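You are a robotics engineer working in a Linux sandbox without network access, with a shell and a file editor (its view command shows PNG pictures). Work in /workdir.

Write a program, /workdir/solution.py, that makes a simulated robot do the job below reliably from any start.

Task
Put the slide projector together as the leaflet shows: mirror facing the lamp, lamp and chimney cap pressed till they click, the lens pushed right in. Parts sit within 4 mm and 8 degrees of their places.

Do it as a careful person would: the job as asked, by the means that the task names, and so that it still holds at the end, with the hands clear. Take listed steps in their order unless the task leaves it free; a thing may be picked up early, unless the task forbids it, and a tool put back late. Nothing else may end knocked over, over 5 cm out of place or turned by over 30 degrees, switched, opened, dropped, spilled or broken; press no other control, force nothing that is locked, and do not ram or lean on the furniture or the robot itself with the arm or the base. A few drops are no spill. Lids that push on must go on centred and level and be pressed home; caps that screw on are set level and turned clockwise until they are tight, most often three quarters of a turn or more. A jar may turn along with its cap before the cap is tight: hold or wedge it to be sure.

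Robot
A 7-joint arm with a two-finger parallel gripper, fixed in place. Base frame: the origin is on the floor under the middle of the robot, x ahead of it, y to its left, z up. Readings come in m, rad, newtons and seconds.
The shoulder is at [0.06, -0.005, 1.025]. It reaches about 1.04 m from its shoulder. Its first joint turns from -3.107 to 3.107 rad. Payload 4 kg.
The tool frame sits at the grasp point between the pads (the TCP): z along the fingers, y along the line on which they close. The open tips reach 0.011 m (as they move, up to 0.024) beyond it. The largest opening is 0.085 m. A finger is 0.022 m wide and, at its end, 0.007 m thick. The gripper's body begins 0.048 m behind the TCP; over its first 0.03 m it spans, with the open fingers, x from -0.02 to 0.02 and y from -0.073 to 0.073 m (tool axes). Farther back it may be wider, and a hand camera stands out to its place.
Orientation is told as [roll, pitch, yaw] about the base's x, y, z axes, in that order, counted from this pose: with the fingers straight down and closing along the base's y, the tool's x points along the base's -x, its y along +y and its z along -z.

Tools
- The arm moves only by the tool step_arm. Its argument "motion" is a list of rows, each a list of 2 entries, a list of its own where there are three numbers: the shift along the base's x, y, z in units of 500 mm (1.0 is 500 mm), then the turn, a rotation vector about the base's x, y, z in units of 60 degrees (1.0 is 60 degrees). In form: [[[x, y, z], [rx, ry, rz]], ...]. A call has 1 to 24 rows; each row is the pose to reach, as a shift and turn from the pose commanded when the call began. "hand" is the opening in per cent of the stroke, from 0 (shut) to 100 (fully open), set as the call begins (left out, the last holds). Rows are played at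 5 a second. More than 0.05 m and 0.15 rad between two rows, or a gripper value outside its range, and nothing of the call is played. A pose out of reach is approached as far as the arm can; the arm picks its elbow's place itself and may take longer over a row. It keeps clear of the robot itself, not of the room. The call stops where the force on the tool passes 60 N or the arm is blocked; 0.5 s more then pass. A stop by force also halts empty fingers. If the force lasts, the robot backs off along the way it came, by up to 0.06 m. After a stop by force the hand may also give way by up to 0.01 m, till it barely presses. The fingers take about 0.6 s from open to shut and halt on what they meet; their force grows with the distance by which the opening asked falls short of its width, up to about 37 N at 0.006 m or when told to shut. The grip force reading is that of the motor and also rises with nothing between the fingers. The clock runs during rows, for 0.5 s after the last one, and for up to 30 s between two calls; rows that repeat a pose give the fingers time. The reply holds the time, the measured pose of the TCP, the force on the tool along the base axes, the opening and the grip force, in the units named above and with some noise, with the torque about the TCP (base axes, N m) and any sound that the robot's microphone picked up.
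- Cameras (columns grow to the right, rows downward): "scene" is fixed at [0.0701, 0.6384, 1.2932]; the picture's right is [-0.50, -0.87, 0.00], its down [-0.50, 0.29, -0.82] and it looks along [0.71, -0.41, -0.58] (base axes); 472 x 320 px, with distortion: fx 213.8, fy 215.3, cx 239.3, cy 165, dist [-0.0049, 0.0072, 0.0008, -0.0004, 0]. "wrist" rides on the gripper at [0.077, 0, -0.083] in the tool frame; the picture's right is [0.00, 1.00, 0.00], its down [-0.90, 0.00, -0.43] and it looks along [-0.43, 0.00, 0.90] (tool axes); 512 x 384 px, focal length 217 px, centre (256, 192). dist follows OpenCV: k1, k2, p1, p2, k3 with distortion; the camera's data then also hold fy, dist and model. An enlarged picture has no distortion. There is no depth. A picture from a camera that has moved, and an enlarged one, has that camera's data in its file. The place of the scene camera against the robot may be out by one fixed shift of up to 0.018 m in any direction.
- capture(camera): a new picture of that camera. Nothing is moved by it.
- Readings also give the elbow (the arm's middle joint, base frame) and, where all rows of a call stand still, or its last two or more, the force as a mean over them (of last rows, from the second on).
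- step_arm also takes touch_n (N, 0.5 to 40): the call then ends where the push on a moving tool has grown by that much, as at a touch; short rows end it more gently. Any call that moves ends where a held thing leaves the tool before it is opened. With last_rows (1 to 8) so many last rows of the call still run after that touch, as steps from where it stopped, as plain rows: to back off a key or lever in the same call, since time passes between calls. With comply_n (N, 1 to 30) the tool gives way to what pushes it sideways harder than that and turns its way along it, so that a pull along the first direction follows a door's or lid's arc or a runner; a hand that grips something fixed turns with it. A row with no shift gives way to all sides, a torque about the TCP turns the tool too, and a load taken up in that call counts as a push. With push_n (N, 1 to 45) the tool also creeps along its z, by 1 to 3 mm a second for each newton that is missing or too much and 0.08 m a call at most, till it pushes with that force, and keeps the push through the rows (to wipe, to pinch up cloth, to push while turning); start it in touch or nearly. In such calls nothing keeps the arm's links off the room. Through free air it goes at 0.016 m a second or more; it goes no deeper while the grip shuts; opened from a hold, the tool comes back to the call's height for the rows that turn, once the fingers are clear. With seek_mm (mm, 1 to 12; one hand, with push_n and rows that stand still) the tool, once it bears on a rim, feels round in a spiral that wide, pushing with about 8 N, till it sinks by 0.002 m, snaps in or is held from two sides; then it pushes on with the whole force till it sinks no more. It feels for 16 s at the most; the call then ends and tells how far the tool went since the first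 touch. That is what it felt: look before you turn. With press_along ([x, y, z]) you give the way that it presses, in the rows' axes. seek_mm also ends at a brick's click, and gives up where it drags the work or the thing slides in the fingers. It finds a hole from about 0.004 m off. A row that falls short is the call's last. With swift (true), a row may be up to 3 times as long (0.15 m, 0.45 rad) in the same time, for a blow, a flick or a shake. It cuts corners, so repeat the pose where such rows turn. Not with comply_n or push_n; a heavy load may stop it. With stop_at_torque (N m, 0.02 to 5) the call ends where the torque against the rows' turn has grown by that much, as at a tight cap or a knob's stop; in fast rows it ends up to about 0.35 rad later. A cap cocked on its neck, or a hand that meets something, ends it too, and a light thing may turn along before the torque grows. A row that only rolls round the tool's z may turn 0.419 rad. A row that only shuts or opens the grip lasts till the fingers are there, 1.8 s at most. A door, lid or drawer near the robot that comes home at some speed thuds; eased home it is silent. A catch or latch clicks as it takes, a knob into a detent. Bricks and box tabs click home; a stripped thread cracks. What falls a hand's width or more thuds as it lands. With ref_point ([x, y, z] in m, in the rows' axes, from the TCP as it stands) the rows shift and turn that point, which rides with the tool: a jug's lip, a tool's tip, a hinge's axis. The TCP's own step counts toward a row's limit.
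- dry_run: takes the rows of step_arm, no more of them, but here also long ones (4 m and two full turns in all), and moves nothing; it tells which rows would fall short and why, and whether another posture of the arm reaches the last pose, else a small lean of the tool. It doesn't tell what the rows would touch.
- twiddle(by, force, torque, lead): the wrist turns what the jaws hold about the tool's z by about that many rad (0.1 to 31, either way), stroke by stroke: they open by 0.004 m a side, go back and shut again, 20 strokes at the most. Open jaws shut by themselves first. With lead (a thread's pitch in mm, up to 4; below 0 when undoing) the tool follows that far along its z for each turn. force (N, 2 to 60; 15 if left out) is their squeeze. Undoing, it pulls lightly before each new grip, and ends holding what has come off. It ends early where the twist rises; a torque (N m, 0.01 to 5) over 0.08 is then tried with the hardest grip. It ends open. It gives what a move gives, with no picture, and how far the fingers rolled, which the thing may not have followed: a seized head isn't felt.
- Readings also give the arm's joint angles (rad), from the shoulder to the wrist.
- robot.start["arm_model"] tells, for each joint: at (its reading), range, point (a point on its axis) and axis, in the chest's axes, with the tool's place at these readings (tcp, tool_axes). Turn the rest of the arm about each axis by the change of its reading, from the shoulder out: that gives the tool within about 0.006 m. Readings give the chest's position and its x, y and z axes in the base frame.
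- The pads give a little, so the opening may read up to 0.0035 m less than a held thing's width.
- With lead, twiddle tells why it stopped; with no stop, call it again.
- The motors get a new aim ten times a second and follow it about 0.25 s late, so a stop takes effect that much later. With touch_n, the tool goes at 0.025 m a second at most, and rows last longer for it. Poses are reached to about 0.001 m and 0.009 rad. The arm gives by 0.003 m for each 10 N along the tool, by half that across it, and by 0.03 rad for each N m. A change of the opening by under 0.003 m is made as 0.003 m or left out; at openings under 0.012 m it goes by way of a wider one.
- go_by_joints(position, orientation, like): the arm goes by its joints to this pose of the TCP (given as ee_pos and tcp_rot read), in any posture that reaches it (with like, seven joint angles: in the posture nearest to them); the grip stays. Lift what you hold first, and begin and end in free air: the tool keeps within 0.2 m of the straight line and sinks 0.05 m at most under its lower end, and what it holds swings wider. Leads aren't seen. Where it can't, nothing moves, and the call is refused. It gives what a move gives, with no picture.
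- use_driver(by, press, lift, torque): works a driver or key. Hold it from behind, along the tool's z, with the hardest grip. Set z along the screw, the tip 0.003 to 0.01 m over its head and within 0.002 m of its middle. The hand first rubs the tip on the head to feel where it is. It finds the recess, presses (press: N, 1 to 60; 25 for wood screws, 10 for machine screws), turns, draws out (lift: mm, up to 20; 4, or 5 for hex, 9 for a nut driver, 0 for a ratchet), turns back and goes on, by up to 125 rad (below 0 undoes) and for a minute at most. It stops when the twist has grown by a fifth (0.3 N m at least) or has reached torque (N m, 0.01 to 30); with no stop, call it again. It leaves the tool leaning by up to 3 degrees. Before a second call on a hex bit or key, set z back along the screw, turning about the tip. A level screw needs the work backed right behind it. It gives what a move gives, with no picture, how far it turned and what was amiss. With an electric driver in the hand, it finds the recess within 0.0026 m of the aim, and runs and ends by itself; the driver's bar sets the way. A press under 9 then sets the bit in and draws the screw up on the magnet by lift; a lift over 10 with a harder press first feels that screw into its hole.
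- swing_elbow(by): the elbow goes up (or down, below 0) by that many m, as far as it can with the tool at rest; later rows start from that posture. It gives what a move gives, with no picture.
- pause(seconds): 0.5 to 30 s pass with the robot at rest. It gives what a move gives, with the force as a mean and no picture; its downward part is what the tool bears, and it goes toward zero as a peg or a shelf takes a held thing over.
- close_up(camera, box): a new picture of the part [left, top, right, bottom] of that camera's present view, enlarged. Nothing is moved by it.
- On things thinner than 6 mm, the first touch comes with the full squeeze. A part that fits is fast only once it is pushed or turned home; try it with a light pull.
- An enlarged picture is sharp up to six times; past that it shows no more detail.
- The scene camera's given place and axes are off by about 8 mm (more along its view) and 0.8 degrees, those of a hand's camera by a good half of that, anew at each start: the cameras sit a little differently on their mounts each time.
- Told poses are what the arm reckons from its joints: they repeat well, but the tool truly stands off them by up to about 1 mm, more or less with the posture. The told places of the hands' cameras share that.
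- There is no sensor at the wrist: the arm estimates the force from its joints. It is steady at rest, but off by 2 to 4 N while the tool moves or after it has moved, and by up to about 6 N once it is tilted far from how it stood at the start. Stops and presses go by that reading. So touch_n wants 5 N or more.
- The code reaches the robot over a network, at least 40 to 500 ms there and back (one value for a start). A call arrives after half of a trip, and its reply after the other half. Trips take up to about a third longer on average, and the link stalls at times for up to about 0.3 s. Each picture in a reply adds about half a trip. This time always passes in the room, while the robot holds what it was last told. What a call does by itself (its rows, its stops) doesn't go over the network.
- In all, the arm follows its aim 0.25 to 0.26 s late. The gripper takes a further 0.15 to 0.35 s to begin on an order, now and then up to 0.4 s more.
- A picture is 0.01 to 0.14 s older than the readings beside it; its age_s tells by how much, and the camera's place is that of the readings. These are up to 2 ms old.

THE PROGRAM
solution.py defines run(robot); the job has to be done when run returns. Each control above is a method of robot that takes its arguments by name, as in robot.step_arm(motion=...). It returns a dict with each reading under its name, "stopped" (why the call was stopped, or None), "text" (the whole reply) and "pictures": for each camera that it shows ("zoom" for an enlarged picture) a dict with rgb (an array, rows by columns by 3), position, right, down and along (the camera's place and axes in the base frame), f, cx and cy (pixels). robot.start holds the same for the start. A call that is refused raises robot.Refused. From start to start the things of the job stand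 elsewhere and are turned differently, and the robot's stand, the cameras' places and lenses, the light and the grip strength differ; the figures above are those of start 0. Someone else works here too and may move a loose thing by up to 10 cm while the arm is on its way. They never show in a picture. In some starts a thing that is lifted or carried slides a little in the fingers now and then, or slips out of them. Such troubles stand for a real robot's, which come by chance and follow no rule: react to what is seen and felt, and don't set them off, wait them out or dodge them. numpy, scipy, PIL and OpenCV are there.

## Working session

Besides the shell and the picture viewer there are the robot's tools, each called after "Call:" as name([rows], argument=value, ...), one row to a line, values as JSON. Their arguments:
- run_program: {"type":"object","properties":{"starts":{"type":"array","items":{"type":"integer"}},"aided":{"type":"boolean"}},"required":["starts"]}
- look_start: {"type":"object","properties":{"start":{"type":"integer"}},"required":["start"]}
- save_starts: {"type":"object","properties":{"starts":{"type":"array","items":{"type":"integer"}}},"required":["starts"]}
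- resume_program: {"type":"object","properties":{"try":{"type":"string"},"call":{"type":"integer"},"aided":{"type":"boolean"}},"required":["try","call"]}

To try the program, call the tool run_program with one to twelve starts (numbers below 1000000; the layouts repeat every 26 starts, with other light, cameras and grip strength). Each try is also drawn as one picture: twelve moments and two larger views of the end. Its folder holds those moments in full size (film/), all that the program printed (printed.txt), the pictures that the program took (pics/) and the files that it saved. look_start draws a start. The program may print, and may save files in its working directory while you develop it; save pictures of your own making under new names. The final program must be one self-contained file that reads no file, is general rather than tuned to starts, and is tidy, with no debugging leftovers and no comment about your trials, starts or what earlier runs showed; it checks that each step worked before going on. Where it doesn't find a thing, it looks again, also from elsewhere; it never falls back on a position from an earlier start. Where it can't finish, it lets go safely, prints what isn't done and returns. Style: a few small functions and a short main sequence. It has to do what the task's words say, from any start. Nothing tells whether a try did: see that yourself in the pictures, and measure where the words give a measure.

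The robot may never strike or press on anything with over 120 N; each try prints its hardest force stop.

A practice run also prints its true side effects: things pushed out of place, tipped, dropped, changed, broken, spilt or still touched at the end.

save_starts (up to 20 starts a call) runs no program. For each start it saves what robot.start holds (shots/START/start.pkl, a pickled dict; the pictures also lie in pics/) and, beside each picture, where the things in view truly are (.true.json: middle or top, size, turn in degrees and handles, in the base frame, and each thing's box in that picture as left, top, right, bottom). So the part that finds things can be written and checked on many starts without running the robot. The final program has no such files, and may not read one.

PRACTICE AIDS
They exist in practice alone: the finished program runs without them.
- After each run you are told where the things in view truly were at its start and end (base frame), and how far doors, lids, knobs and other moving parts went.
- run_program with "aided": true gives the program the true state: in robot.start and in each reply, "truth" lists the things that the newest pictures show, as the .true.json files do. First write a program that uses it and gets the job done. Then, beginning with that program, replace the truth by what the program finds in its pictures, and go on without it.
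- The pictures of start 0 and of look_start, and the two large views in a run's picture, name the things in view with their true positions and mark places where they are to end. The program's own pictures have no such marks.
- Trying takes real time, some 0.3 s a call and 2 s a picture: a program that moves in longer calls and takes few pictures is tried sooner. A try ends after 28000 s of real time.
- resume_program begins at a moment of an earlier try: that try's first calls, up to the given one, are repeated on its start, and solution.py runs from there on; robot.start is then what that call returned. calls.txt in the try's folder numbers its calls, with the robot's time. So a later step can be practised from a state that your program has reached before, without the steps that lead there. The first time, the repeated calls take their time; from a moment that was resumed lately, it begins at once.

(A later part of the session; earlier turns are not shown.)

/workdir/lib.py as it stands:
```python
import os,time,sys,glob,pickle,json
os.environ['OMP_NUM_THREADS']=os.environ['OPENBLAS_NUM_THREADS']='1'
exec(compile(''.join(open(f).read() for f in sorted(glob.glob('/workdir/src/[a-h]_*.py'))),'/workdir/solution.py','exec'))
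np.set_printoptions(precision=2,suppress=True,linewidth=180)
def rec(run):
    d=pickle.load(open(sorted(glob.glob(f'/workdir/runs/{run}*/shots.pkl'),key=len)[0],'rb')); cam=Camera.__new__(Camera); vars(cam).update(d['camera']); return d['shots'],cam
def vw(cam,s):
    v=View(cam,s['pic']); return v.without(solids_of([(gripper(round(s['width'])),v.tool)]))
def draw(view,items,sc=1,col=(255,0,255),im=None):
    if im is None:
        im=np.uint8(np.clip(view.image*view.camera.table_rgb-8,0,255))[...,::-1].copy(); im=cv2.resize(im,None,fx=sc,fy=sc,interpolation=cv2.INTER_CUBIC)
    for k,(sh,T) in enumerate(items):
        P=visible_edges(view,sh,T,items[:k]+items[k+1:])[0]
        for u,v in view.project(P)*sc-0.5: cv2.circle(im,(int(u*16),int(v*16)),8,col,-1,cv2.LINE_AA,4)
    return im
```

Call:
run_program(starts=[3,7,8,10,15,16,17,20,21,24,25,22], aided=true)

```text
start 3: the program ran to its end; ended at 503 s after 250 calls; force stops 0; side effects: none; picture: runs/028_start3/film.png
truly, at the start (base frame, m): projector base middle [0.623, -0.015, 0.782], turned 171.0 degrees; lamp mirror middle [0.526, 0.35, 0.779], turned -111.0 degrees; condenser lens middle [0.54, 0.386, 0.779], turned -111.0 degrees; heat filter middle [0.498, 0.279, 0.779], turned -111.0 degrees; condenser lens middle [0.512, 0.315, 0.779], turned -111.0 degrees; lamp hood middle [0.764, 0.2, 0.785], turned -97.0 degrees; slide carrier middle [0.576, -0.171, 0.773], turned -105.0 degrees; mountain slide middle [0.575, -0.217, 0.769], turned -105.0 degrees; mountain slide middle [0.565, -0.254, 0.769], turned -105.0 degrees; projection lens middle [0.549, -0.309, 0.781], turned -105.0 degrees; projector lamp middle [0.584, 0.161, 0.753], turned -46.0 degrees; chimney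 cap middle [0.702, -0.259, 0.751], turned -30.0 degrees; slide block middle [0.567, -0.246, 0.754], turned -105.0 degrees; projector leaflet middle [0.939, -0.036, 0.873], turned -89.0 degrees
truly, at the end (base frame, m): projector base middle [0.623, -0.015, 0.782], turned 171.0 degrees; lamp hood middle [0.66, -0.021, 0.809], turned 171.0 degrees; slide carrier middle [0.562, 0.025, 0.777], turned 171.0 degrees; mountain slide middle [0.558, -0.005, 0.794], turned 171.0 degrees; mountain slide middle [0.567, 0.056, 0.794], turned 171.0 degrees; projection lens middle [0.51, 0.003, 0.793], turned 171.0 degrees; chimney cap middle [0.689, -0.026, 0.858], turned -128.0 degrees; slide block middle [0.568, -0.246, 0.754], turned -105.0 degrees

start 7: the program ran to its end; ended at 475 s after 241 calls; force stops 0; side effects: none; picture: runs/028_start7/film.png
truly, at the start (base frame, m): projector base middle [0.577, 0.026, 0.782], turned -89.0 degrees; lamp mirror middle [0.521, 0.454, 0.779], turned -99.0 degrees; condenser lens middle [0.527, 0.492, 0.779], turned -99.0 degrees; heat filter middle [0.508, 0.379, 0.779], turned -99.0 degrees; condenser lens middle [0.514, 0.417, 0.779], turned -99.0 degrees; lamp hood middle [0.743, 0.182, 0.785], turned -20.0 degrees; slide carrier middle [0.537, -0.18, 0.773], turned -80.0 degrees; mountain slide middle [0.555, -0.223, 0.769], turned -80.0 degrees; mountain slide middle [0.562, -0.261, 0.769], turned -80.0 degrees; projection lens middle [0.572, -0.317, 0.781], turned -80.0 degrees; projector lamp middle [0.715, 0.316, 0.753], turned -155.0 degrees; chimney cap middle [0.716, -0.105, 0.751], turned 88.0 degrees; slide block middle [0.56, -0.252, 0.754], turned -80.0 degrees
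truly, at the end (base frame, m): projector base middle [0.577, 0.026, 0.782], turned -89.0 degrees; lamp hood middle [0.577, 0.063, 0.809], turned -90.0 degrees; slide carrier middle [0.546, -0.04, 0.777], turned -90.0 degrees; mountain slide middle [0.576, -0.04, 0.794], turned -90.0 degrees; mountain slide middle [0.514, -0.04, 0.794], turned -90.0 degrees; projection lens middle [0.577, -0.088, 0.793], turned -89.0 degrees; chimney cap middle [0.577, 0.093, 0.858], turned 159.0 degrees; slide block middle [0.56, -0.252, 0.754], turned -80.0 degrees

start 8: the program ran to its end; ended at 539 s after 263 calls; force stops 0; side effects: none; picture: runs/028_start8/film.png
truly, at the start (base frame, m): projector base middle [0.713, 0.076, 0.782], turned -98.0 degrees; lamp mirror middle [0.571, 0.328, 0.779], turned -91.0 degrees; condenser lens middle [0.571, 0.366, 0.779], turned -91.0 degrees; heat filter middle [0.57, 0.252, 0.779], turned -91.0 degrees; condenser lens middle [0.57, 0.29, 0.779], turned -91.0 degrees; lamp hood middle [0.803, 0.343, 0.785], turned 52.0 degrees; slide carrier middle [0.579, -0.311, 0.773], turned -74.0 degrees; mountain slide middle [0.602, -0.352, 0.769], turned -74.0 degrees; mountain slide middle [0.613, -0.388, 0.769], turned -74.0 degrees; projection lens middle [0.629, -0.443, 0.781], turned -74.0 degrees; projector lamp middle [0.578, -0.017, 0.753], turned 134.0 degrees; chimney cap middle [0.741, -0.147, 0.751], turned -141.0 degrees; slide block middle [0.61, -0.38, 0.754], turned -74.0 degrees
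truly, at the end (base frame, m): projector base middle [0.713, 0.076, 0.782], turned -98.0 degrees; condenser lens middle [0.71, 0.05, 0.784], turned -98.0 degrees; lamp hood middle [0.719, 0.113, 0.809], turned -98.0 degrees; slide carrier middle [0.673, 0.015, 0.777], turned -98.0 degrees; mountain slide middle [0.703, 0.011, 0.794], turned -98.0 degrees; mountain slide middle [0.642, 0.02, 0.794], turned -98.0 degrees; projection lens middle [0.697, -0.038, 0.793], turned -98.0 degrees; chimney cap middle [0.723, 0.142, 0.858], turned -130.0 degrees

start 10: the program ran to its end; ended at 1005 s after 414 calls; force stops 0; side effects: none; picture: runs/028_start10/film.png
truly, at the start (base frame, m): projector base middle [0.529, 0.168, 0.782], turned -107.0 degrees; lamp mirror middle [0.564, 0.51, 0.779], turned -89.0 degrees; condenser lens middle [0.563, 0.548, 0.779], turned -89.0 degrees; heat filter middle [0.565, 0.434, 0.779], turned -89.0 degrees; condenser lens middle [0.565, 0.472, 0.779], turned -89.0 degrees; lamp hood middle [0.804, 0.481, 0.785], turned -4.0 degrees; slide carrier middle [0.619, -0.065, 0.773], turned -54.0 degrees; mountain slide middle [0.655, -0.096, 0.769], turned -54.0 degrees; mountain slide middle [0.677, -0.126, 0.769], turned -54.0 degrees; projection lens middle [0.711, -0.172, 0.781], turned -54.0 degrees; projector lamp middle [0.497, 0.372, 0.753], turned -14.0 degrees; chimney cap middle [0.687, 0.132, 0.751], turned 100.0 degrees; optics block middle [0.565, 0.476, 0.75], turned -89.0 degrees
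truly, at the end (base frame, m): projector base middle [0.53, 0.172, 0.782], turned -108.0 degrees; heat filter middle [0.531, 0.174, 0.784], turned -108.0 degrees; condenser lens middle [0.521, 0.147, 0.784], turned -108.0 degrees; lamp hood middle [0.541, 0.207, 0.809], turned -108.0 degrees; slide carrier middle [0.48, 0.119, 0.777], turned -108.0 degrees; mountain slide middle [0.184, -0.004, 0.047], turned 137.0 degrees; mountain slide middle [0.451, 0.128, 0.794], turned -108.0 degrees; projection lens middle [0.494, 0.063, 0.793], turned -108.0 degrees; chimney cap middle [0.55, 0.235, 0.858], turned 110.0 degrees; slide block middle [0.672, -0.119, 0.754], turned -53.0 degrees

start 15: the program ran to its end; ended at 544 s after 253 calls; force stops 0; side effects: none; picture: runs/028_start15/film.png
truly, at the start (base frame, m): projector base middle [0.484, -0.002, 0.782], turned -87.0 degrees; lamp mirror middle [0.5, 0.342, 0.779], turned -113.0 degrees; condenser lens middle [0.515, 0.377, 0.779], turned -113.0 degrees; heat filter middle [0.47, 0.272, 0.779], turned -113.0 degrees; condenser lens middle [0.485, 0.307, 0.779], turned -113.0 degrees; lamp hood middle [0.711, 0.152, 0.785], turned -6.0 degrees; slide carrier middle [0.489, -0.29, 0.773], turned -77.0 degrees; mountain slide middle [0.51, -0.332, 0.769], turned -77.0 degrees; mountain slide middle [0.519, -0.369, 0.769], turned -77.0 degrees; projection lens middle [0.532, -0.424, 0.781], turned -77.0 degrees; projector lamp middle [0.508, 0.169, 0.753], turned 76.0 degrees; chimney cap middle [0.73, -0.252, 0.751], turned -24.0 degrees; slide block middle [0.517, -0.36, 0.754], turned -77.0 degrees
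truly, at the end (base frame, m): projector base middle [0.484, -0.001, 0.782], turned -87.0 degrees; lamp hood middle [0.483, 0.036, 0.809], turned -87.0 degrees; slide carrier middle [0.458, -0.07, 0.777], turned -86.0 degrees; mountain slide middle [0.488, -0.068, 0.794], turned -86.0 degrees; mountain slide middle [0.427, -0.071, 0.794], turned -87.0 degrees; projection lens middle [0.491, -0.115, 0.793], turned -87.0 degrees; chimney cap middle [0.481, 0.065, 0.858], turned 54.0 degrees; slide block middle [0.517, -0.36, 0.754], turned -77.0 degrees

start 16: the program ran to its end; ended at 597 s after 239 calls; force stops 0; side effects: none; picture: runs/028_start16/film.png
truly, at the start (base frame, m): projector base middle [0.608, 0.042, 0.782], turned 31.0 degrees; lamp mirror middle [0.504, 0.348, 0.779], turned -75.0 degrees; condenser lens middle [0.494, 0.385, 0.779], turned -75.0 degrees; heat filter middle [0.523, 0.275, 0.779], turned -75.0 degrees; condenser lens middle [0.513, 0.311, 0.779], turned -75.0 degrees; lamp hood middle [0.773, 0.326, 0.785], turned 162.0 degrees; slide carrier middle [0.703, -0.277, 0.773], turned -112.0 degrees; mountain slide middle [0.696, -0.323, 0.769], turned -112.0 degrees; mountain slide middle [0.682, -0.358, 0.769], turned -112.0 degrees; projection lens middle [0.66, -0.412, 0.781], turned -112.0 degrees; projector lamp middle [0.637, 0.268, 0.753], turned 162.0 degrees; chimney cap middle [0.782, -0.138, 0.751], turned 33.0 degrees; slide block middle [0.685, -0.35, 0.754], turned -112.0 degrees
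truly, at the end (base frame, m): projector base middle [0.608, 0.042, 0.782], turned 31.0 degrees; condenser lens middle [0.631, 0.055, 0.784], turned 31.0 degrees; lamp hood middle [0.576, 0.023, 0.809], turned 31.0 degrees; slide carrier middle [0.681, 0.049, 0.777], turned 31.0 degrees; mountain slide middle [0.665, 0.076, 0.794], turned 31.0 degrees; mountain slide middle [0.697, 0.022, 0.794], turned 31.0 degrees; projection lens middle [0.706, 0.1, 0.793], turned 31.0 degrees; chimney cap middle [0.551, 0.008, 0.858], turned -143.0 degrees; optics block middle [0.512, 0.315, 0.75], turned -75.0 degrees

start 17: the program ran to its end; ended at 510 s after 225 calls; force stops 0; side effects: none; picture: runs/028_start17/film.png
truly, at the start (base frame, m): projector base middle [0.668, 0.073, 0.782], turned -13.0 degrees; lamp mirror middle [0.563, 0.426, 0.779], turned -89.0 degrees; condenser lens middle [0.562, 0.464, 0.779], turned -89.0 degrees; heat filter middle [0.564, 0.35, 0.779], turned -89.0 degrees; condenser lens middle [0.563, 0.388, 0.779], turned -89.0 degrees; lamp hood middle [0.829, 0.434, 0.785], turned 62.0 degrees; slide carrier middle [0.494, -0.097, 0.773], turned -94.0 degrees; mountain slide middle [0.502, -0.143, 0.769], turned -94.0 degrees; mountain slide middle [0.5, -0.181, 0.769], turned -94.0 degrees; projection lens middle [0.496, -0.238, 0.781], turned -94.0 degrees; projector lamp middle [0.474, 0.257, 0.753], turned -25.0 degrees; chimney cap middle [0.689, -0.089, 0.751], turned -100.0 degrees; slide block middle [0.5, -0.172, 0.754], turned -94.0 degrees
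truly, at the end (base frame, m): projector base middle [0.668, 0.073, 0.782], turned -13.0 degrees; lamp hood middle [0.632, 0.081, 0.809], turned -13.0 degrees; slide carrier middle [0.726, 0.028, 0.777], turned -13.0 degrees; mountain slide middle [0.733, 0.059, 0.794], turned -13.0 degrees; mountain slide middle [0.719, -0.001, 0.794], turned -13.0 degrees; projection lens middle [0.78, 0.047, 0.793], turned -13.0 degrees; chimney cap middle [0.603, 0.088, 0.858], turned 24.0 degrees; slide block middle [0.501, -0.172, 0.754], turned -94.0 degrees

start 20: the program ran to its end; ended at 350 s after 184 calls; force stops 1, the hardest at 60 N; side effects: none; picture: runs/028_start20/film.png
truly, at the start (base frame, m): projector base middle [0.509, -0.006, 0.782], turned 73.0 degrees; lamp mirror middle [0.462, 0.407, 0.779], turned -65.0 degrees; condenser lens middle [0.446, 0.442, 0.779], turned -65.0 degrees; heat filter middle [0.494, 0.338, 0.779], turned -65.0 degrees; condenser lens middle [0.478, 0.373, 0.779], turned -65.0 degrees; lamp hood middle [0.688, 0.267, 0.785], turned -117.0 degrees; slide carrier middle [0.608, -0.268, 0.773], turned -101.0 degrees; mountain slide middle [0.609, -0.315, 0.769], turned -101.0 degrees; mountain slide middle [0.602, -0.352, 0.769], turned -101.0 degrees; projection lens middle [0.591, -0.408, 0.781], turned -101.0 degrees; projector lamp middle [0.477, 0.198, 0.753], turned -157.0 degrees; chimney cap middle [0.656, -0.054, 0.751], turned -15.0 degrees
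truly, at the end (base frame, m): projector base middle [0.509, -0.005, 0.782], turned 73.0 degrees; lamp mirror middle [0.462, 0.407, 0.779], turned -65.0 degrees; condenser lens middle [0.446, 0.442, 0.779], turned -65.0 degrees; heat filter middle [0.494, 0.338, 0.779], turned -65.0 degrees; condenser lens middle [0.478, 0.373, 0.779], turned -65.0 degrees; lamp hood middle [0.688, 0.267, 0.785], turned -117.0 degrees; slide carrier middle [0.608, -0.268, 0.773], turned -101.0 degrees; mountain slide middle [0.609, -0.315, 0.769], turned -101.0 degrees; mountain slide middle [0.602, -0.352, 0.769], turned -101.0 degrees; projector lamp middle [0.499, -0.029, 0.776], turned -62.0 degrees; chimney cap middle [0.656, -0.054, 0.751], turned -15.0 degrees; optics block middle [0.476, 0.376, 0.75], turned -65.0 degrees
CRASH  failed too often")
<run_path>.Trouble: it failed too often

start 21: the program ran to its end; ended at 804 s after 395 calls; force stops 0; side effects: none; picture: runs/028_start21/film.png
truly, at the start (base frame, m): projector base middle [0.616, 0.111, 0.782], turned 127.0 degrees; lamp mirror middle [0.539, 0.406, 0.779], turned -99.0 degrees; condenser lens middle [0.545, 0.444, 0.779], turned -99.0 degrees; heat filter middle [0.528, 0.331, 0.779], turned -99.0 degrees; condenser lens middle [0.534, 0.369, 0.779], turned -99.0 degrees; lamp hood middle [0.811, 0.243, 0.785], turned 87.0 degrees; slide carrier middle [0.5, -0.129, 0.773], turned -74.0 degrees; mountain slide middle [0.524, -0.169, 0.769], turned -74.0 degrees; mountain slide middle [0.534, -0.206, 0.769], turned -74.0 degrees; projection lens middle [0.551, -0.261, 0.781], turned -74.0 degrees; projector lamp middle [0.636, 0.396, 0.753], turned -61.0 degrees; chimney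 cap middle [0.779, -0.13, 0.751], turned 91.0 degrees; slide block middle [0.532, -0.198, 0.754], turned -74.0 degrees
truly, at the end (base frame, m): projector base middle [0.616, 0.111, 0.782], turned 127.0 degrees; lamp mirror middle [0.677, 0.031, 0.783], turned 127.0 degrees; condenser lens middle [0.634, 0.086, 0.783], turned 127.0 degrees; heat filter middle [0.618, 0.109, 0.784], turned 127.0 degrees; condenser lens middle [0.6, 0.132, 0.783], turned 127.0 degrees; lamp hood middle [0.75, 0.188, 0.792], turned 143.0 degrees; slide carrier middle [0.602, 0.183, 0.777], turned 127.0 degrees; mountain slide middle [0.578, 0.164, 0.816], turned 127.0 degrees; mountain slide middle [0.534, -0.205, 0.769], turned -73.0 degrees; projection lens middle [0.551, -0.261, 0.781], turned -73.0 degrees; projector lamp middle [0.656, 0.058, 0.784], turned -87.0 degrees; chimney cap middle [0.786, 0.16, 0.758], turned -71.0 degrees; optics block middle [0.534, 0.373, 0.75], turned -99.0 degrees; slide block middle [0.532, -0.197, 0.754], turned -73.0 degrees; projector leaflet middle [0.999, 0.152, 0.873], turned -85.0 degrees
CRASH  failed too often")
<run_path>.Trouble: it failed too often

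start 24: the program ran to its end; ended at 543 s after 253 calls; force stops 0; side effects: none; picture: runs/028_start24/film.png
truly, at the start (base frame, m): projector base middle [0.591, 0.023, 0.782], turned 27.0 degrees; lamp mirror middle [0.479, 0.342, 0.779], turned -89.0 degrees; condenser lens middle [0.478, 0.38, 0.779], turned -89.0 degrees; heat filter middle [0.481, 0.266, 0.779], turned -89.0 degrees; condenser lens middle [0.48, 0.304, 0.779], turned -89.0 degrees; lamp hood middle [0.77, 0.28, 0.785], turned 173.0 degrees; slide carrier middle [0.622, -0.189, 0.773], turned -115.0 degrees; mountain slide middle [0.613, -0.235, 0.769], turned -115.0 degrees; mountain slide middle [0.597, -0.269, 0.769], turned -115.0 degrees; projection lens middle [0.573, -0.321, 0.781], turned -115.0 degrees; projector lamp middle [0.631, 0.243, 0.753], turned 102.0 degrees; chimney cap middle [0.814, -0.197, 0.751], turned 6.0 degrees; optics block middle [0.48, 0.308, 0.75], turned -89.0 degrees; slide block middle [0.6, -0.262, 0.754], turned -115.0 degrees
truly, at the end (base frame, m): projector base middle [0.591, 0.023, 0.782], turned 27.0 degrees; heat filter middle [0.591, 0.022, 0.784], turned 27.0 degrees; condenser lens middle [0.614, 0.035, 0.784], turned 27.0 degrees; lamp hood middle [0.558, 0.007, 0.809], turned 26.0 degrees; slide carrier middle [0.665, 0.025, 0.777], turned 27.0 degrees; mountain slide middle [0.651, 0.052, 0.794], turned 27.0 degrees; mountain slide middle [0.679, -0.003, 0.794], turned 27.0 degrees; projection lens middle [0.693, 0.074, 0.793], turned 27.0 degrees; chimney cap middle [0.532, -0.007, 0.858], turned 132.0 degrees; optics block middle [0.48, 0.308, 0.75], turned -89.0 degrees

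start 25: the program ran to its end; ended at 516 s after 241 calls; force stops 0; side effects: none; picture: runs/028_start25/film.png
truly, at the start (base frame, m): projector base middle [0.653, -0.045, 0.782], turned -80.0 degrees; lamp mirror middle [0.631, 0.279, 0.779], turned -75.0 degrees; condenser lens middle [0.621, 0.316, 0.779], turned -75.0 degrees; heat filter middle [0.65, 0.206, 0.779], turned -75.0 degrees; condenser lens middle [0.64, 0.242, 0.779], turned -75.0 degrees; lamp hood middle [0.775, 0.291, 0.785], turned 92.0 degrees; slide carrier middle [0.654, -0.271, 0.773], turned -121.0 degrees; mountain slide middle [0.64, -0.316, 0.769], turned -121.0 degrees; mountain slide middle [0.62, -0.348, 0.769], turned -121.0 degrees; projection lens middle [0.591, -0.398, 0.781], turned -121.0 degrees; projector lamp middle [0.528, 0.184, 0.753], turned 139.0 degrees; chimney cap middle [0.793, -0.237, 0.751], turned -6.0 degrees
truly, at the end (base frame, m): projector base middle [0.653, -0.045, 0.782], turned -80.0 degrees; heat filter middle [0.653, -0.043, 0.784], turned -80.0 degrees; condenser lens middle [0.658, -0.07, 0.784], turned -80.0 degrees; lamp hood middle [0.647, -0.008, 0.809], turned -80.0 degrees; slide carrier middle [0.634, -0.115, 0.777], turned -80.0 degrees; mountain slide middle [0.666, -0.109, 0.794], turned -80.0 degrees; mountain slide middle [0.604, -0.119, 0.794], turned -80.0 degrees; projection lens middle [0.673, -0.157, 0.793], turned -80.0 degrees; chimney cap middle [0.642, 0.021, 0.858], turned -148.0 degrees; slide block middle [0.625, -0.341, 0.754], turned -121.0 degrees

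start 22: the program ran to its end; ended at 660 s after 297 calls; force stops 0; side effects: none; picture: runs/028_start22/film.png
truly, at the start (base frame, m): projector base middle [0.705, 0.034, 0.782], turned 12.0 degrees; lamp mirror middle [0.652, 0.371, 0.779], turned -69.0 degrees; condenser lens middle [0.639, 0.406, 0.779], turned -69.0 degrees; heat filter middle [0.679, 0.3, 0.779], turned -69.0 degrees; condenser lens middle [0.666, 0.335, 0.779], turned -69.0 degrees; lamp hood middle [0.843, 0.287, 0.785], turned -134.0 degrees; slide carrier middle [0.647, -0.19, 0.773], turned -81.0 degrees; mountain slide middle [0.665, -0.233, 0.769], turned -81.0 degrees; mountain slide middle [0.67, -0.271, 0.769], turned -81.0 degrees; projection lens middle [0.679, -0.327, 0.781], turned -81.0 degrees; projector lamp middle [0.712, 0.146, 0.753], turned -103.0 degrees; chimney cap middle [0.793, -0.163, 0.751], turned 170.0 degrees; optics block middle [0.664, 0.339, 0.75], turned -69.0 degrees
truly, at the end (base frame, m): projector base middle [0.665, 0.03, 0.782], turned 13.0 degrees; lamp hood middle [0.63, 0.022, 0.809], turned 13.0 degrees; slide carrier middle [0.737, 0.014, 0.777], turned 13.0 degrees; mountain slide middle [0.73, 0.044, 0.794], turned 13.0 degrees; mountain slide middle [0.744, -0.016, 0.794], turned 13.0 degrees; projection lens middle [0.777, 0.055, 0.793], turned 12.0 degrees; chimney cap middle [0.601, 0.016, 0.858], turned -64.0 degrees
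```

```bash
cd /workdir && python3 cm.py 028 | cut -c1-1500
```

```text
## start10 lamp: lamp.32(9,5°) lamp.31(9,4°) lamp.44(2,4°) lamp.31(8,2°) lamp.33(8,2°) lamp.74(7,4°)<slid[-1.0,-0.5,1.3]err[-1.8,1.0,4.3]> lamp.74(7,4°)<slid[-0.7,-1.2,1.1]err[-1.8,1.3,4.1]> S12*[0.3,-4.8,0.2] mirr: mirr.78(8,0°)<slid[-1.3,1.4,6.2]err[-1.2,-1.3,1.5]> mirr.66(8,0°)<slid[-1.7,0.4,6.8]err[-1.0,-0.4,1.4]> fron cond: fron.58(10,1°)<slid[-1.9,1.3,8.8]err[0.0,-1.2,0.9]> fron.54(10,0°)<slid[-1.4,0.5,8.4]err[-0.2,-0.4,1.6]> heat filt: 12 hood: 1 chim cap: 123* slid carr:  base.27(1,0°) firs slid:<slid[0.5,0.9,5.2]err[1.2,-0.8,-4.9]><slid[0.5,1.1,5.3]err[1.2,-1.1,-4.8]> S !!the first slide does not go in!! firs slid:<slid[-3.6,0.6,5.5]err[1.4,-0.7,-7.0]><slid[-3.5,1.2,5.7]err[4.4,-1.4,-5.6]> S !!the first slide does not go in!! firs slid:<slid[-6.0,0.9,5.4]err[5.8,-0.9,-5.4]><slid[-4.9,1.0,4.9]err[4.9,-1.1,-5.3]> S !!the first slide does not go in!! firs slid:<slid[-6.9,1.5,4.8]err[6.7,-1.5,-4.8]><slid[-6.9,1.1,4.6]err[6.8,-1.1,-4.8]> S !!the first slide does not go in!! firs slid:<slid[-7.5,1.1,4.6]err[7.0,-1.1,-4.9]><slid[-8.0,0.7,4.6]err[7.6,-0.7,-5.0]> S !!the first slide does not go in!! firs slid:<slid[-7.8,1.2,4.7]err[7.4,-1.3,-4.8]><slid[-7.0,1.2,5.2]err[6.7,-1.3,-5.5]> S !!the first slide does not go in!! firs slid:<slid[-7.7,1.0,4.9]err[6.8,-1.0,-5.4]><slid[-7.9,0.9,7.4]err[7.6,-0.9,-7.5]> S !!the first slide does not go in!!*thud firs slid: firs.27(4,0°)<slid[230.6,172.1,143.8]err[-230.0,-172.6,-139.8]> firs.16(0,0°)<slid[232.7,169.6,76.0]err[-232.6,-169.5,-
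## start15 lamp: lamp.33(8,0°) lamp.33(8,0°) chim.46(4,0°) lamp.33(8,1°) lamp.33(8,0°) 12*[0.4,-1.7,0.1] rear cond: rear.65(9,1°)<slid[1.0,0.3,7.5]err[-0.8,-0.8,1.3]> rear.61(8,0°)<slid[1.4,0.2,7.0]err[-0.8,-0.7,0.9]> S heat filt: 1 hood: 12 chim cap: chim.64(4,0°) 12* firs slid: !!row 5: the held thing left the tool!! firs slid:<slid[1.0,-0.9,4.5]err[0.7,0.5,-4.2]> firs.50(4,0°)<slid[1.4,-1.2,5.1]err[-0.4,0.8,-1.1]> seco slid: S lens:  END 776s
## start16 lamp: lamp.38(9,2°) lamp.38(9,2°) lamp.38(9,2°) lamp.38(9,2°) 12*[1.0,-2.4,1.1] heat filt: 12 chim cap: 123*[2.3,0.1,1.7] slid carr:<slid[1.2,-0.4,-0.9]err[-2.8,0.0,2.5]> 123 firs slid: S slid.27(0,0°) seco slid: slid.27(0,0°) 1 lens:  END 828s
## start17 lamp: lamp.34(8,0°) lamp.34(7,0°) lamp.34(7,0°) 1*[0.3,-1.9,0.2] mirr: S rear cond: S heat filt: 1 hood: 12 chim cap: * firs slid: 1 lens:  END 716s
## start20 lamp: PLAN> lamp.43(10,1°) lamp.43(10,2°) lamp.43(8,0°) lamp.43(8,0°) lamp.30(8,0°)  base.62(4,0°) lamp.47(8,1°) lamp.47(8,1°) lamp.47(8,0°) lamp.47(8,0°) lamp.35(8,0°) lamp.35(8,0°) lamp.19(3,1°)<slid[-12.1,1.1,10.4]err[15.1,-1.2,-7.8]> lamp.21(5,1°)<slid[-11.9,0.1,10.6]err[13.0,-0.2,-6.2]> 123 lamp.27(2,1°) lamp.29(3,2°) |press12344 lamp.19(0,1°) lamp.21(0,2°) !!the lamp is not right home!! lamp: |press12344 lamp.24(0,2°) lamp.23(0,1°) !!the lamp is not right home!! lamp: |press12344 !!the lamp is not right home!! lamp: |press !!the fingers cannot get at the lamp!! lamp: |press !!the fingers cannot get at the lamp!! !!it failed too often!! END 498s
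## start21 lamp: PLAN>  lamp.47(7,1°) lamp.44(12,0°) lamp.44(12,0°) lamp.48(7,1°) lamp.45(8,1°) lamp.45(8,0°) 12* rear cond: [1.0,0.6,2.7] heat filt: 12 hood: 12 chim cap: chim.00(0,0°) !!the chimney cap is not where it was!! f:optibloc+.15 f:chimcap-.00 chim cap: 123* firs slid:<slid[1.0,-0.1,3.4]err[0.1,0.1,-1.1]> S1 firs.25(0,0°) |press1 firs.15(1,2°) firs.11(0,0°) !!the first slide is not right home!! f:base+.17 f:optibloc+.14 firs slid: |press1 firs.13(0,1°) firs.10(0,0°) !!the first slide is not right home!! f:base+.16 f:optibloc+.15 firs slid: |press base.25(0,0°)1 base.25(0,0°) firs.12(0,0°) firs.13(0,1°) !!the first slide is not right home!! f:base+.16 firs slid: |press1 firs.11(0,0°) firs.11(0,0°) !!the first slide is not right home!! f:base+.17 firs slid: |press1 firs.11(0,0°) firs.12(0,0°) !!the first slide is not right home!! f:base+.17 firs slid: |press base.29(1,0°)1 !!the first slide is not right home!! f:base+.16 firs slid: |press1 firs.16(1,2°) firs.11(0,0°) !!the first slide is not right home!! f:base+.17 firs slid: |press1 firs.11(0,0°) firs.11(0,0°) !!the first slide is not right home!! !!it failed too often!! END 1042s
## start22 lamp: PLAN> lamp.42(10,1°) lamp.42(10,0°) lamp.43(8,0°) lamp.42(8,0°)  lamp.53(6,1°) lamp.35(10,0°) lamp.35(10,0°) lamp.53(6,1°) lamp.35(8,2°) lamp.35(8,2°) lamp.65(6,3°)<slid[-1.1,-0.1,0.5]err[-2.1,-0.1,3.9]> lamp.62(5,3°) 12*[0.8,-4.8,0.6] rear cond: [1.1,-1.8,1.2] fron cond: 123 fron.52(4,2°) heat filt: S123 heat.53(9,2°)[2.1,0.7,2.4] hood: PLAN>  12 chim cap: 123* slid carr: PLAN- |draw_ slid.28(0,0°)<slid[0.4,0.5,-0.9]err[-2.1,-0.1,2.8]> slid.52(6,3°)<slid[-1.4,-0.6,3.1]err[-2.6,0.5,1.9]> seco slid: base.40(4,0°) base.47(4,0°) seco.14(1,0°) lens: PLAN- |draw_  END 983s
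## start24 lamp: lamp.35(8,0°) lamp.35(9,0°) lamp.35(8,0°) lamp.35(8,0°) 12* heat filt: 12 chim cap: chim.00(0,0°) !!the chimney cap is not where it was!! f:chimcap-.00 chim cap: 123* lens:  END 757s
## start25 lamp: PLAN>  lamp.36(9,0°) lamp.37(9,0°) lamp.36(8,1°) lamp.37(8,1°) 123*[0.2,-2.1,0.2] heat filt: 12 chim cap: S* lens:  END 723s
## start3 lamp: lamp.36(7,1°) lamp.36(7,1°) lamp.36(7,1°) lamp.36(7,1°) 12* heat filt: S1 chim cap: chim.06(4,0°) !!the chimney cap is not where it was!! f:chimcap-.02 chim cap: 12* slid carr: 123 firs slid:<slid[-2.0,-0.1,-1.4]err[2.6,0.3,-1.5]> S1 seco slid: 1 lens:  END 759s
## start7 lamp: PLAN> lamp.42(8,0°) lamp.42(8,0°) lamp.42(8,0°) lamp.41(8,0°)<slid[-1.1,-0.5,2.8]err[0.7,0.4,-2.7]>  lamp.35(8,0°) lamp.35(8,0°) lamp.35(7,1°) lamp.35(7,1°) 12*[0.5,-2.8,0.1] mirr: mirr.73(6,1°)<slid[0.8,0.0,5.0]err[-0.5,-0.4,1.1]> mirr.68(5,1°)<slid[1.2,-0.9,4.6]err[-0.5,0.6,0.8]> heat filt: 12 chim cap: 123* slid carr: S firs slid: S firs.60(2,4°) lens:  END 714s
## start8 lamp: lamp.39(6,0°) lamp.38(6,0°) lamp.39(6,0°) lamp.38(6,0°) lamp.30(5,0°) 12* mirr: 12 heat filt: 12 hood: 12 chim cap: 123* seco slid: !!row 5: the held thing left the tool!! lens: [0.1,1.6,0.9] END 764s
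```

```bash
cd /workdir && cat lg.sh sv.py cr.py; awk '/== hood/,/== slide carrier/' runs/028_start21/log.txt | cut -c1-190 | head -90
```

```text
# sh lg.sh RUN [from-pattern] [lines]
awk -v p="${2:-mount}" '$0~p{f=1} f' runs/$1*/log.txt | grep -v '^  File\|^    [a-z_~^ ]*[~^]\|^    t=time\|pic$' | sed 's/ J \[[^]]*\]//; s/  */ /g' | cut -c1-${4:-190} | head -${3:-120}
# show shots: python3 sv.py RUN call call ...   (draws the believed things over the pictures)
from lib import *
shots,cam=rec(sys.argv[1]); sc=Scene(); S={t.name:t.shape for t in sc.things}; ims=[]
for c in sys.argv[2:]:
    raw=c.endswith('r'); s=[s for s in shots if s['call']==int(c.rstrip('r'))][0]; cam.mount=s.get('mount',cam.mount); v=vw(cam,s)
    items=[] if raw else [(S[n],T) for n,(T,h) in s.get('things',{}).items()]
    im=draw(v,[]); im=np.uint8(255*(im/255.)**0.7); im=draw(v,items,im=im)
    if not raw and s.get('fits') and s['fits'][-1][3]<0.4 and s['fits'][-1][0] in S: draw(v,[(S[s['fits'][-1][0]],s['fits'][-1][2])],col=(255,255,0),im=im)
    cv2.putText(im,c,(5,20),0,0.6,(0,0,255),2); ims.append(cv2.resize(im,(512,384)))
while len(ims)%min(3,len(ims)): ims.append(0*ims[0])
n=min(3,len(ims)); cv2.imwrite('m1.png',np.vstack([np.hstack(ims[i:i+n]) for i in range(0,len(ims),n)]))
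# crops: python3 cr.py RUN name:call ...
from lib import *
def crops(run,specs,shapes={},half=None,refit=False,n=4):
    shots,cam=rec(run); sc=Scene(); S={t.name:t.shape for t in sc.things}; S.update(shapes); ims=[]
    for sp in specs:
        name,c,*pt=sp.split(':'); s=[s for s in shots if s['call']==int(c)][0]; cam.mount=s.get('mount',cam.mount); v=vw(cam,s)
        name=[k for k in S if name in k][0]; T=s['things'][name][0]; oth=[(S[k],x[0]) for k,x in s['things'].items() if k!=name]
        if refit: F=fit([v],S[name],T,refit(T),oth); T,a=F.pose,F.agreement; print(sp,round(a,2),change(s['things'][name][0],T)*[1,1,1,57,57,57])
        P=apply(T,eval(pt[0]) if pt else S[name].middle); u=v.project(P); h=(half or 0.6*norm(S[name].high-S[name].low))*v.scale(P[None]); k=190/h
        im=np.uint8(255*(np.clip(s['pic']['rgb'][...,::-1]/255.,0,1))**0.55)
        im=cv2.warpAffine(im,np.array([[k,0,190-k*(u[0]-.5)],[0,k,190-k*(u[1]-.5)]]),(380,380),flags=cv2.INTER_CUBIC)
        for q in (v.project(visible_edges(v,S[name],T,oth)[0])-u)*k+190: cv2.circle(im,(int(q[0]*16),int(q[1]*16)),12,(255,0,255),-1,cv2.LINE_AA,4)
        cv2.putText(im,sp,(5,20),0,0.5,(0,0,255),1); ims.append(im)
    n=min(n,len(ims))
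    while len(ims)%n: ims.append(0*ims[0])
    cv2.imwrite('m1.png',np.vstack([np.hstack(ims[i:i+n]) for i in range(0,len(ims),n)]))
if __name__=='__main__': crops(sys.argv[1],sys.argv[2:],half=42)
== hood  (459s real)
   plan hood True (40, 0.0, array([-0. , -0.3, -1. ]), 'base', np.float64(0.65)) 0.2s
   pick
  #134 293.3s 9 [805.5 213.2 869.4] [  0.  15. 177.] F [ 0.8  0.9 -1.7] w 63.6 J [ 0.4  1.2  0.2  0.5 -0.1  1.2 -0.3]
  #135 pic
      fit 0.41 [-0.6 -0.3  0.  -0.  -0.   0. ] 170 base
    seen base err [-0.5 -0.3  0.3] yaw -0.0 tilt 0.1/0 0.2s
      fit 0.44 [-0.3 -0.2  0.   0.   0.  -0.2] 277 hood
    seen hood err [ 0.2 -0.5 -0.2] yaw -0.3 tilt 0.1/0 0.2s
      fit 0.45 [-0.   0.2  0.   0.   0.  -0. ] 277 hood
    seen hood err [ 0.2 -0.3 -0.2] yaw -0.3 tilt 0.1/0 0.2s
  #136 295.7s 2 hand=63.3 [805.4 213.3 869.6] [  0.  15. 177.] F [ 0.7  1.  -1.8] w 53.6 J [ 0.4  1.2  0.2  0.5 -0.1  1.2 -0.3]
  #137 296.9s 2 touch_n=14 [805.6 213.4 863.6] [  0.  15. 177.] F [ 0.2  1.2 -0.4] w 53.6 J [ 0.4  1.2  0.2  0.5 -0.1  1.2 -0.3]
  #138 pic
      fit 0.39 [-0.   0.2  0.  -0.   0.   0. ] 257 hood
    seen hood err [ 0.1 -0.2 -0.2] yaw -0.3 tilt 0.1/0 0.2s
  #139 299.5s 3 touch_n=10 [805.4 213.8 833.7] [  0.  15. 177.] F [0.2 0.7 0.4] w 53.6 J [ 0.4  1.2  0.2  0.6 -0.1  1.2 -0.3]
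  #140 301.6s 2 hand=0.0 [805.4 213.5 834.7] [  0.  15. 177.] F [-0.3  0.4  2.7] w 42.0 J [ 0.4  1.2  0.2  0.6 -0.1  1.2 -0.3]
  #141 303.3s 5 [805.3 213.5 857.6] [  0.  15. 177.] F [ 0.8  0.7 -3.4] w 42.0 J [ 0.4  1.2  0.2  0.5 -0.1  1.2 -0.3]
   /pick 
   put
  #142 306.6s 12 [616.3  91.3 936.3] [   0.   15. -143.] F [ 1.2  0.8 -2.5] w 42.0 J [ 0.   0.5 -0.1  1.5 -0.1  0.8  0.6]
  #143 pic
      fit 0.61 [ 0.8 -0.1 -0.   0.  -0.  -0. ] 326 base
    seen base err [ 0.3 -0.4  0.3] yaw -0.0 tilt 0.1/0 0.4s
      fit 0.40 [ 1.2  0.2 -0.   0.   0.   0.4] 254 optics block
    seen optics block err [ 0.6 -1.4 -0.2] yaw 0.3 tilt 0.3/0 0.2s
      fit 0.52 [ 1.9 -0.3 -0.   0.   0.   0. ] 77 chimney cap
    seen chimney cap err [-0.5 -0.8  0.6] yaw 90.0 tilt 0.1/0 0.1s
      fit 0.61 [ 0.  0. -0.  0. -0.  0.] 326 base
    seen base err [ 0.3 -0.4  0.3] yaw -0.0 tilt 0.1/0 0.4s
      fit 0.42 [ 0.9 -0.3  0.4  0.1 -0.4  0.2] 233 hood
    hold hood slid [ 1.9 -0.8  0.5] err [-0.7  0.6  0. ] 0.2] yaw -0.0 tilt 0.4/0
  #144 311.2s 3 touch_n=14 [650.8  54.5 923.5] [   0.   15. -143.] F [ 1.8  0.2 -3.3] w 42.0 J [-0.1  0.6 -0.1  1.4 -0.1  0.9  0.7]
  #145 pic
      fit 0.45 [ 0.8 -0.2  0.3  0.1 -0.4  0.2] 431 hood
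    hold hood slid [ 1.7 -0.9  0.4] err [-0.6  0.9  0.1] 0.2] yaw -0.1 tilt 0.2/0
      fit 0.75 [ 0.3 -0.1 -0.  -0.   0.   0.1] 166 base
    seen base err [ 0.6 -0.5  0.3] yaw 0.1 tilt 0.1/0 0.3s
  #146 315.2s 3 touch_n=8 [651.7  54.3 868.4] [   0.   15. -143.] F [ 0.1  0.9 -2.6] w 42.0 J [-0.   0.7 -0.1  1.5 -0.1  0.7  0.7]
   insert
  #147 316.6s 2 touch_n=7 [652.5  54.8 858.7] [   0.   16. -143.] F [1.6 1.  2.3] w 42.0 J [-0.1  0.7 -0.1  1.5 -0.1  0.7  0.7]
  #148 318.9s 8 push_n=10 [652.3  55.  858.6] [   0.   16. -143.] F [0.2 1.  7.2] w 42.0 J [-0.1  0.7 -0.1  1.5 -0.1  0.7  0.7]
  #149 321.2s 8 push_n=20 [652.9  55.1 858.5] [   0.   16. -143.] F [-2.7  1.  18.5] w 42.0 J [-0.1  0.7 -0.1  1.5 -0.1  0.7  0.7]
  #150 322.8s 5 push_n=6 [652.7  55.  858.6] [   0.   16. -143.] F [2.6 2.  3.2] w 42.0 J [-0.1  0.7 -0.1  1.5 -0.1  0.7  0.7]
   /insert [1.  0.4 0.2]
  #151 324.8s 2 hand=65.7 [652.3  55.  858.5] [   0.   16. -143.] F [ 1.8  1.2 -1.1] w 56.4 J [-0.1  0.7 -0.1  1.5 -0.1  0.7  0.7]
  #152 326.5s 5 [652.3  54.8 896.2] [   0.   16. -143.] F [ 1.7  1.9 -0.5] w 56.4 J [-0.1  0.7 -0.1  1.5 -0.1  0.8  0.7]
   /put 
   inspect
  #153 pic
      fit 0.32 [-0.2 -0.3  0.   0.  -0.  -0.1] 397 base
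    seen base err [ 0.3 -0.8  0.3] yaw -0.1 tilt 0.1/0 0.4s
      fit 0.45 [-0.6 -0.2  0.3  0.9  0.3  0.1] 278 hood
      fit 0.45 [-0.4 -0.4  0.6  0.3 -0.6  0.3] 278 hood
    seen hood err [ 0.1 -0.5  0.2] yaw 0.1 tilt 0.9/0 0.5s
   /inspect 
  INSTALLED hood [0.5 0.7 1. ] False
== chimney cap  (515s real)
   plan chimney cap True (48, 0.0, array([-0.2,  0.2, -1. ]), 'hood', np.float64(0.14)) 0.2s
   pick
  #154 331.5s 14 [ 775.4 -128.5  894.2] [  0.  15. 136.] F [ 0.1  0.3 -1. ] w 56.4 J [ 0.   1.   0.4  0.8 -0.2  1.2 -0.5]
  #155 pic
      fit 0.47 [-1.1  2.7 -0.   0.  -0.  -0.1] 144 base
    seen base err [-0.8  1.9  0.3] yaw -0.2 tilt 0.1/0 0.2s
      fit 0.51 [ 0.5 -0.7 -0.   0.   0.  -0.1] 319 slide block
    seen slide block err [ 0.4 -0.2 -4.3] yaw 0.4 tilt 0.1/0 0.3s
      fit 0.53 [ 0.7  0.2 -0.  -0.  -0.   0. ] 58 chimney cap
    seen chimney cap err [ 0.2 -0.6  0.6] yaw 90.0 tilt 0.1/0 0.1s
      fit 0.54 [ 0.2 -0.  -0.  -0.  -0.   0. ] 58 chimney cap
    seen chimney cap err [ 0.5 -0.7  0.6] yaw 90.0 tilt 0.1/0 0.1s
  #156 334.0s 2 hand=72.7 [ 775.4 -128.3  894.3] [  0.  15. 136.] F [ 0.   0.3 -1. ] w 62.4 J [ 0.   1.   0.4  0.8 -0.2  1.2 -0.5]
  #157 338.9s 4 touch_n=14 [ 776.3 -128.1  795.5] [  0.  15. 136.] F [-0.3 -0.2  0.6] w 62.4 J [ 0.   1.1  0.4  0.9 -0.2  1.  -0.5]
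  #158 pic
      fit 0.00 [0. 0. 0. 0. 0. 0.] 66 chimney cap
  !! TROUBLE the chimney cap is not where it was
  PRINT Trouble: the chimney cap is not where it was
   recover
  #159 341.0s 5 [ 776.5 -128.3  933.6] [  0.  15. 136.] F [ 0.2  0.9 -0.6] w 62.4 J [ 0.   1.   0.4  0.7 -0.2  1.3 -0.5]
  #160 343.5s 9 [ 501.9  -79.  1074.5] [ -0.   0. 136.] F [ 0.6  1.1 -1.3] w 62.4 J [ 0.1  0.3  0.4  1.4 -0.1  1.4 -0.5]
   survey
  #161 345.2s 2 hand=100.0 [ 502.2  -79.2 1074.4] [ -0.   0. 136.] F [ 0.7  1.1 -1.5] w 85.2 J [ 0.1  0.3  0.4  1.4 -0.1  1.5 -0.5]
  #162 347.9s go_by_joints [ 480.8 -248.5 1126. ] [  0.  20. 150.] F [ 1.   0.4 -1.5] w 85.2 J [-0.6  0.2 -0.1  1.5  0.   1.2 -0. ]
  #163 349.0s 2 [ 482.5 -247.1 1126. ] [ -0.  20. 150.] F [ 1.3  0.5 -0.7] w 85.2 J [-0.6  0.2 -0.1  1.5  0.   1.1 -0. ]
  #164 pic
  #165 351.1s 5 [ 619.4 -172.7 1139.1] [  0.  32. 163.] F [ 0.9 -0.2 -0.7] w 85.2 J [-0.4  0.3 -0.2  1.4  0.1  0.9 -0.1]
  #166 pic
  #167 354.1s 10 [ 620.   173.3 1138.8] [   0.   32. -163.] F [1.2 1.1 0. ] w 85.2 J [-0.   0.3 -0.4  1.4  0.2  0.9 -0.1]
  #168 pic
  #169 356.1s 5 [ 481.9  246.9 1126.2] [   0.   20. -149.] F [ 1.2  0.8 -0.4] w 85.2 J [ 0.1  0.2 -0.5  1.5  0.1  1.1 -0.1]
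```

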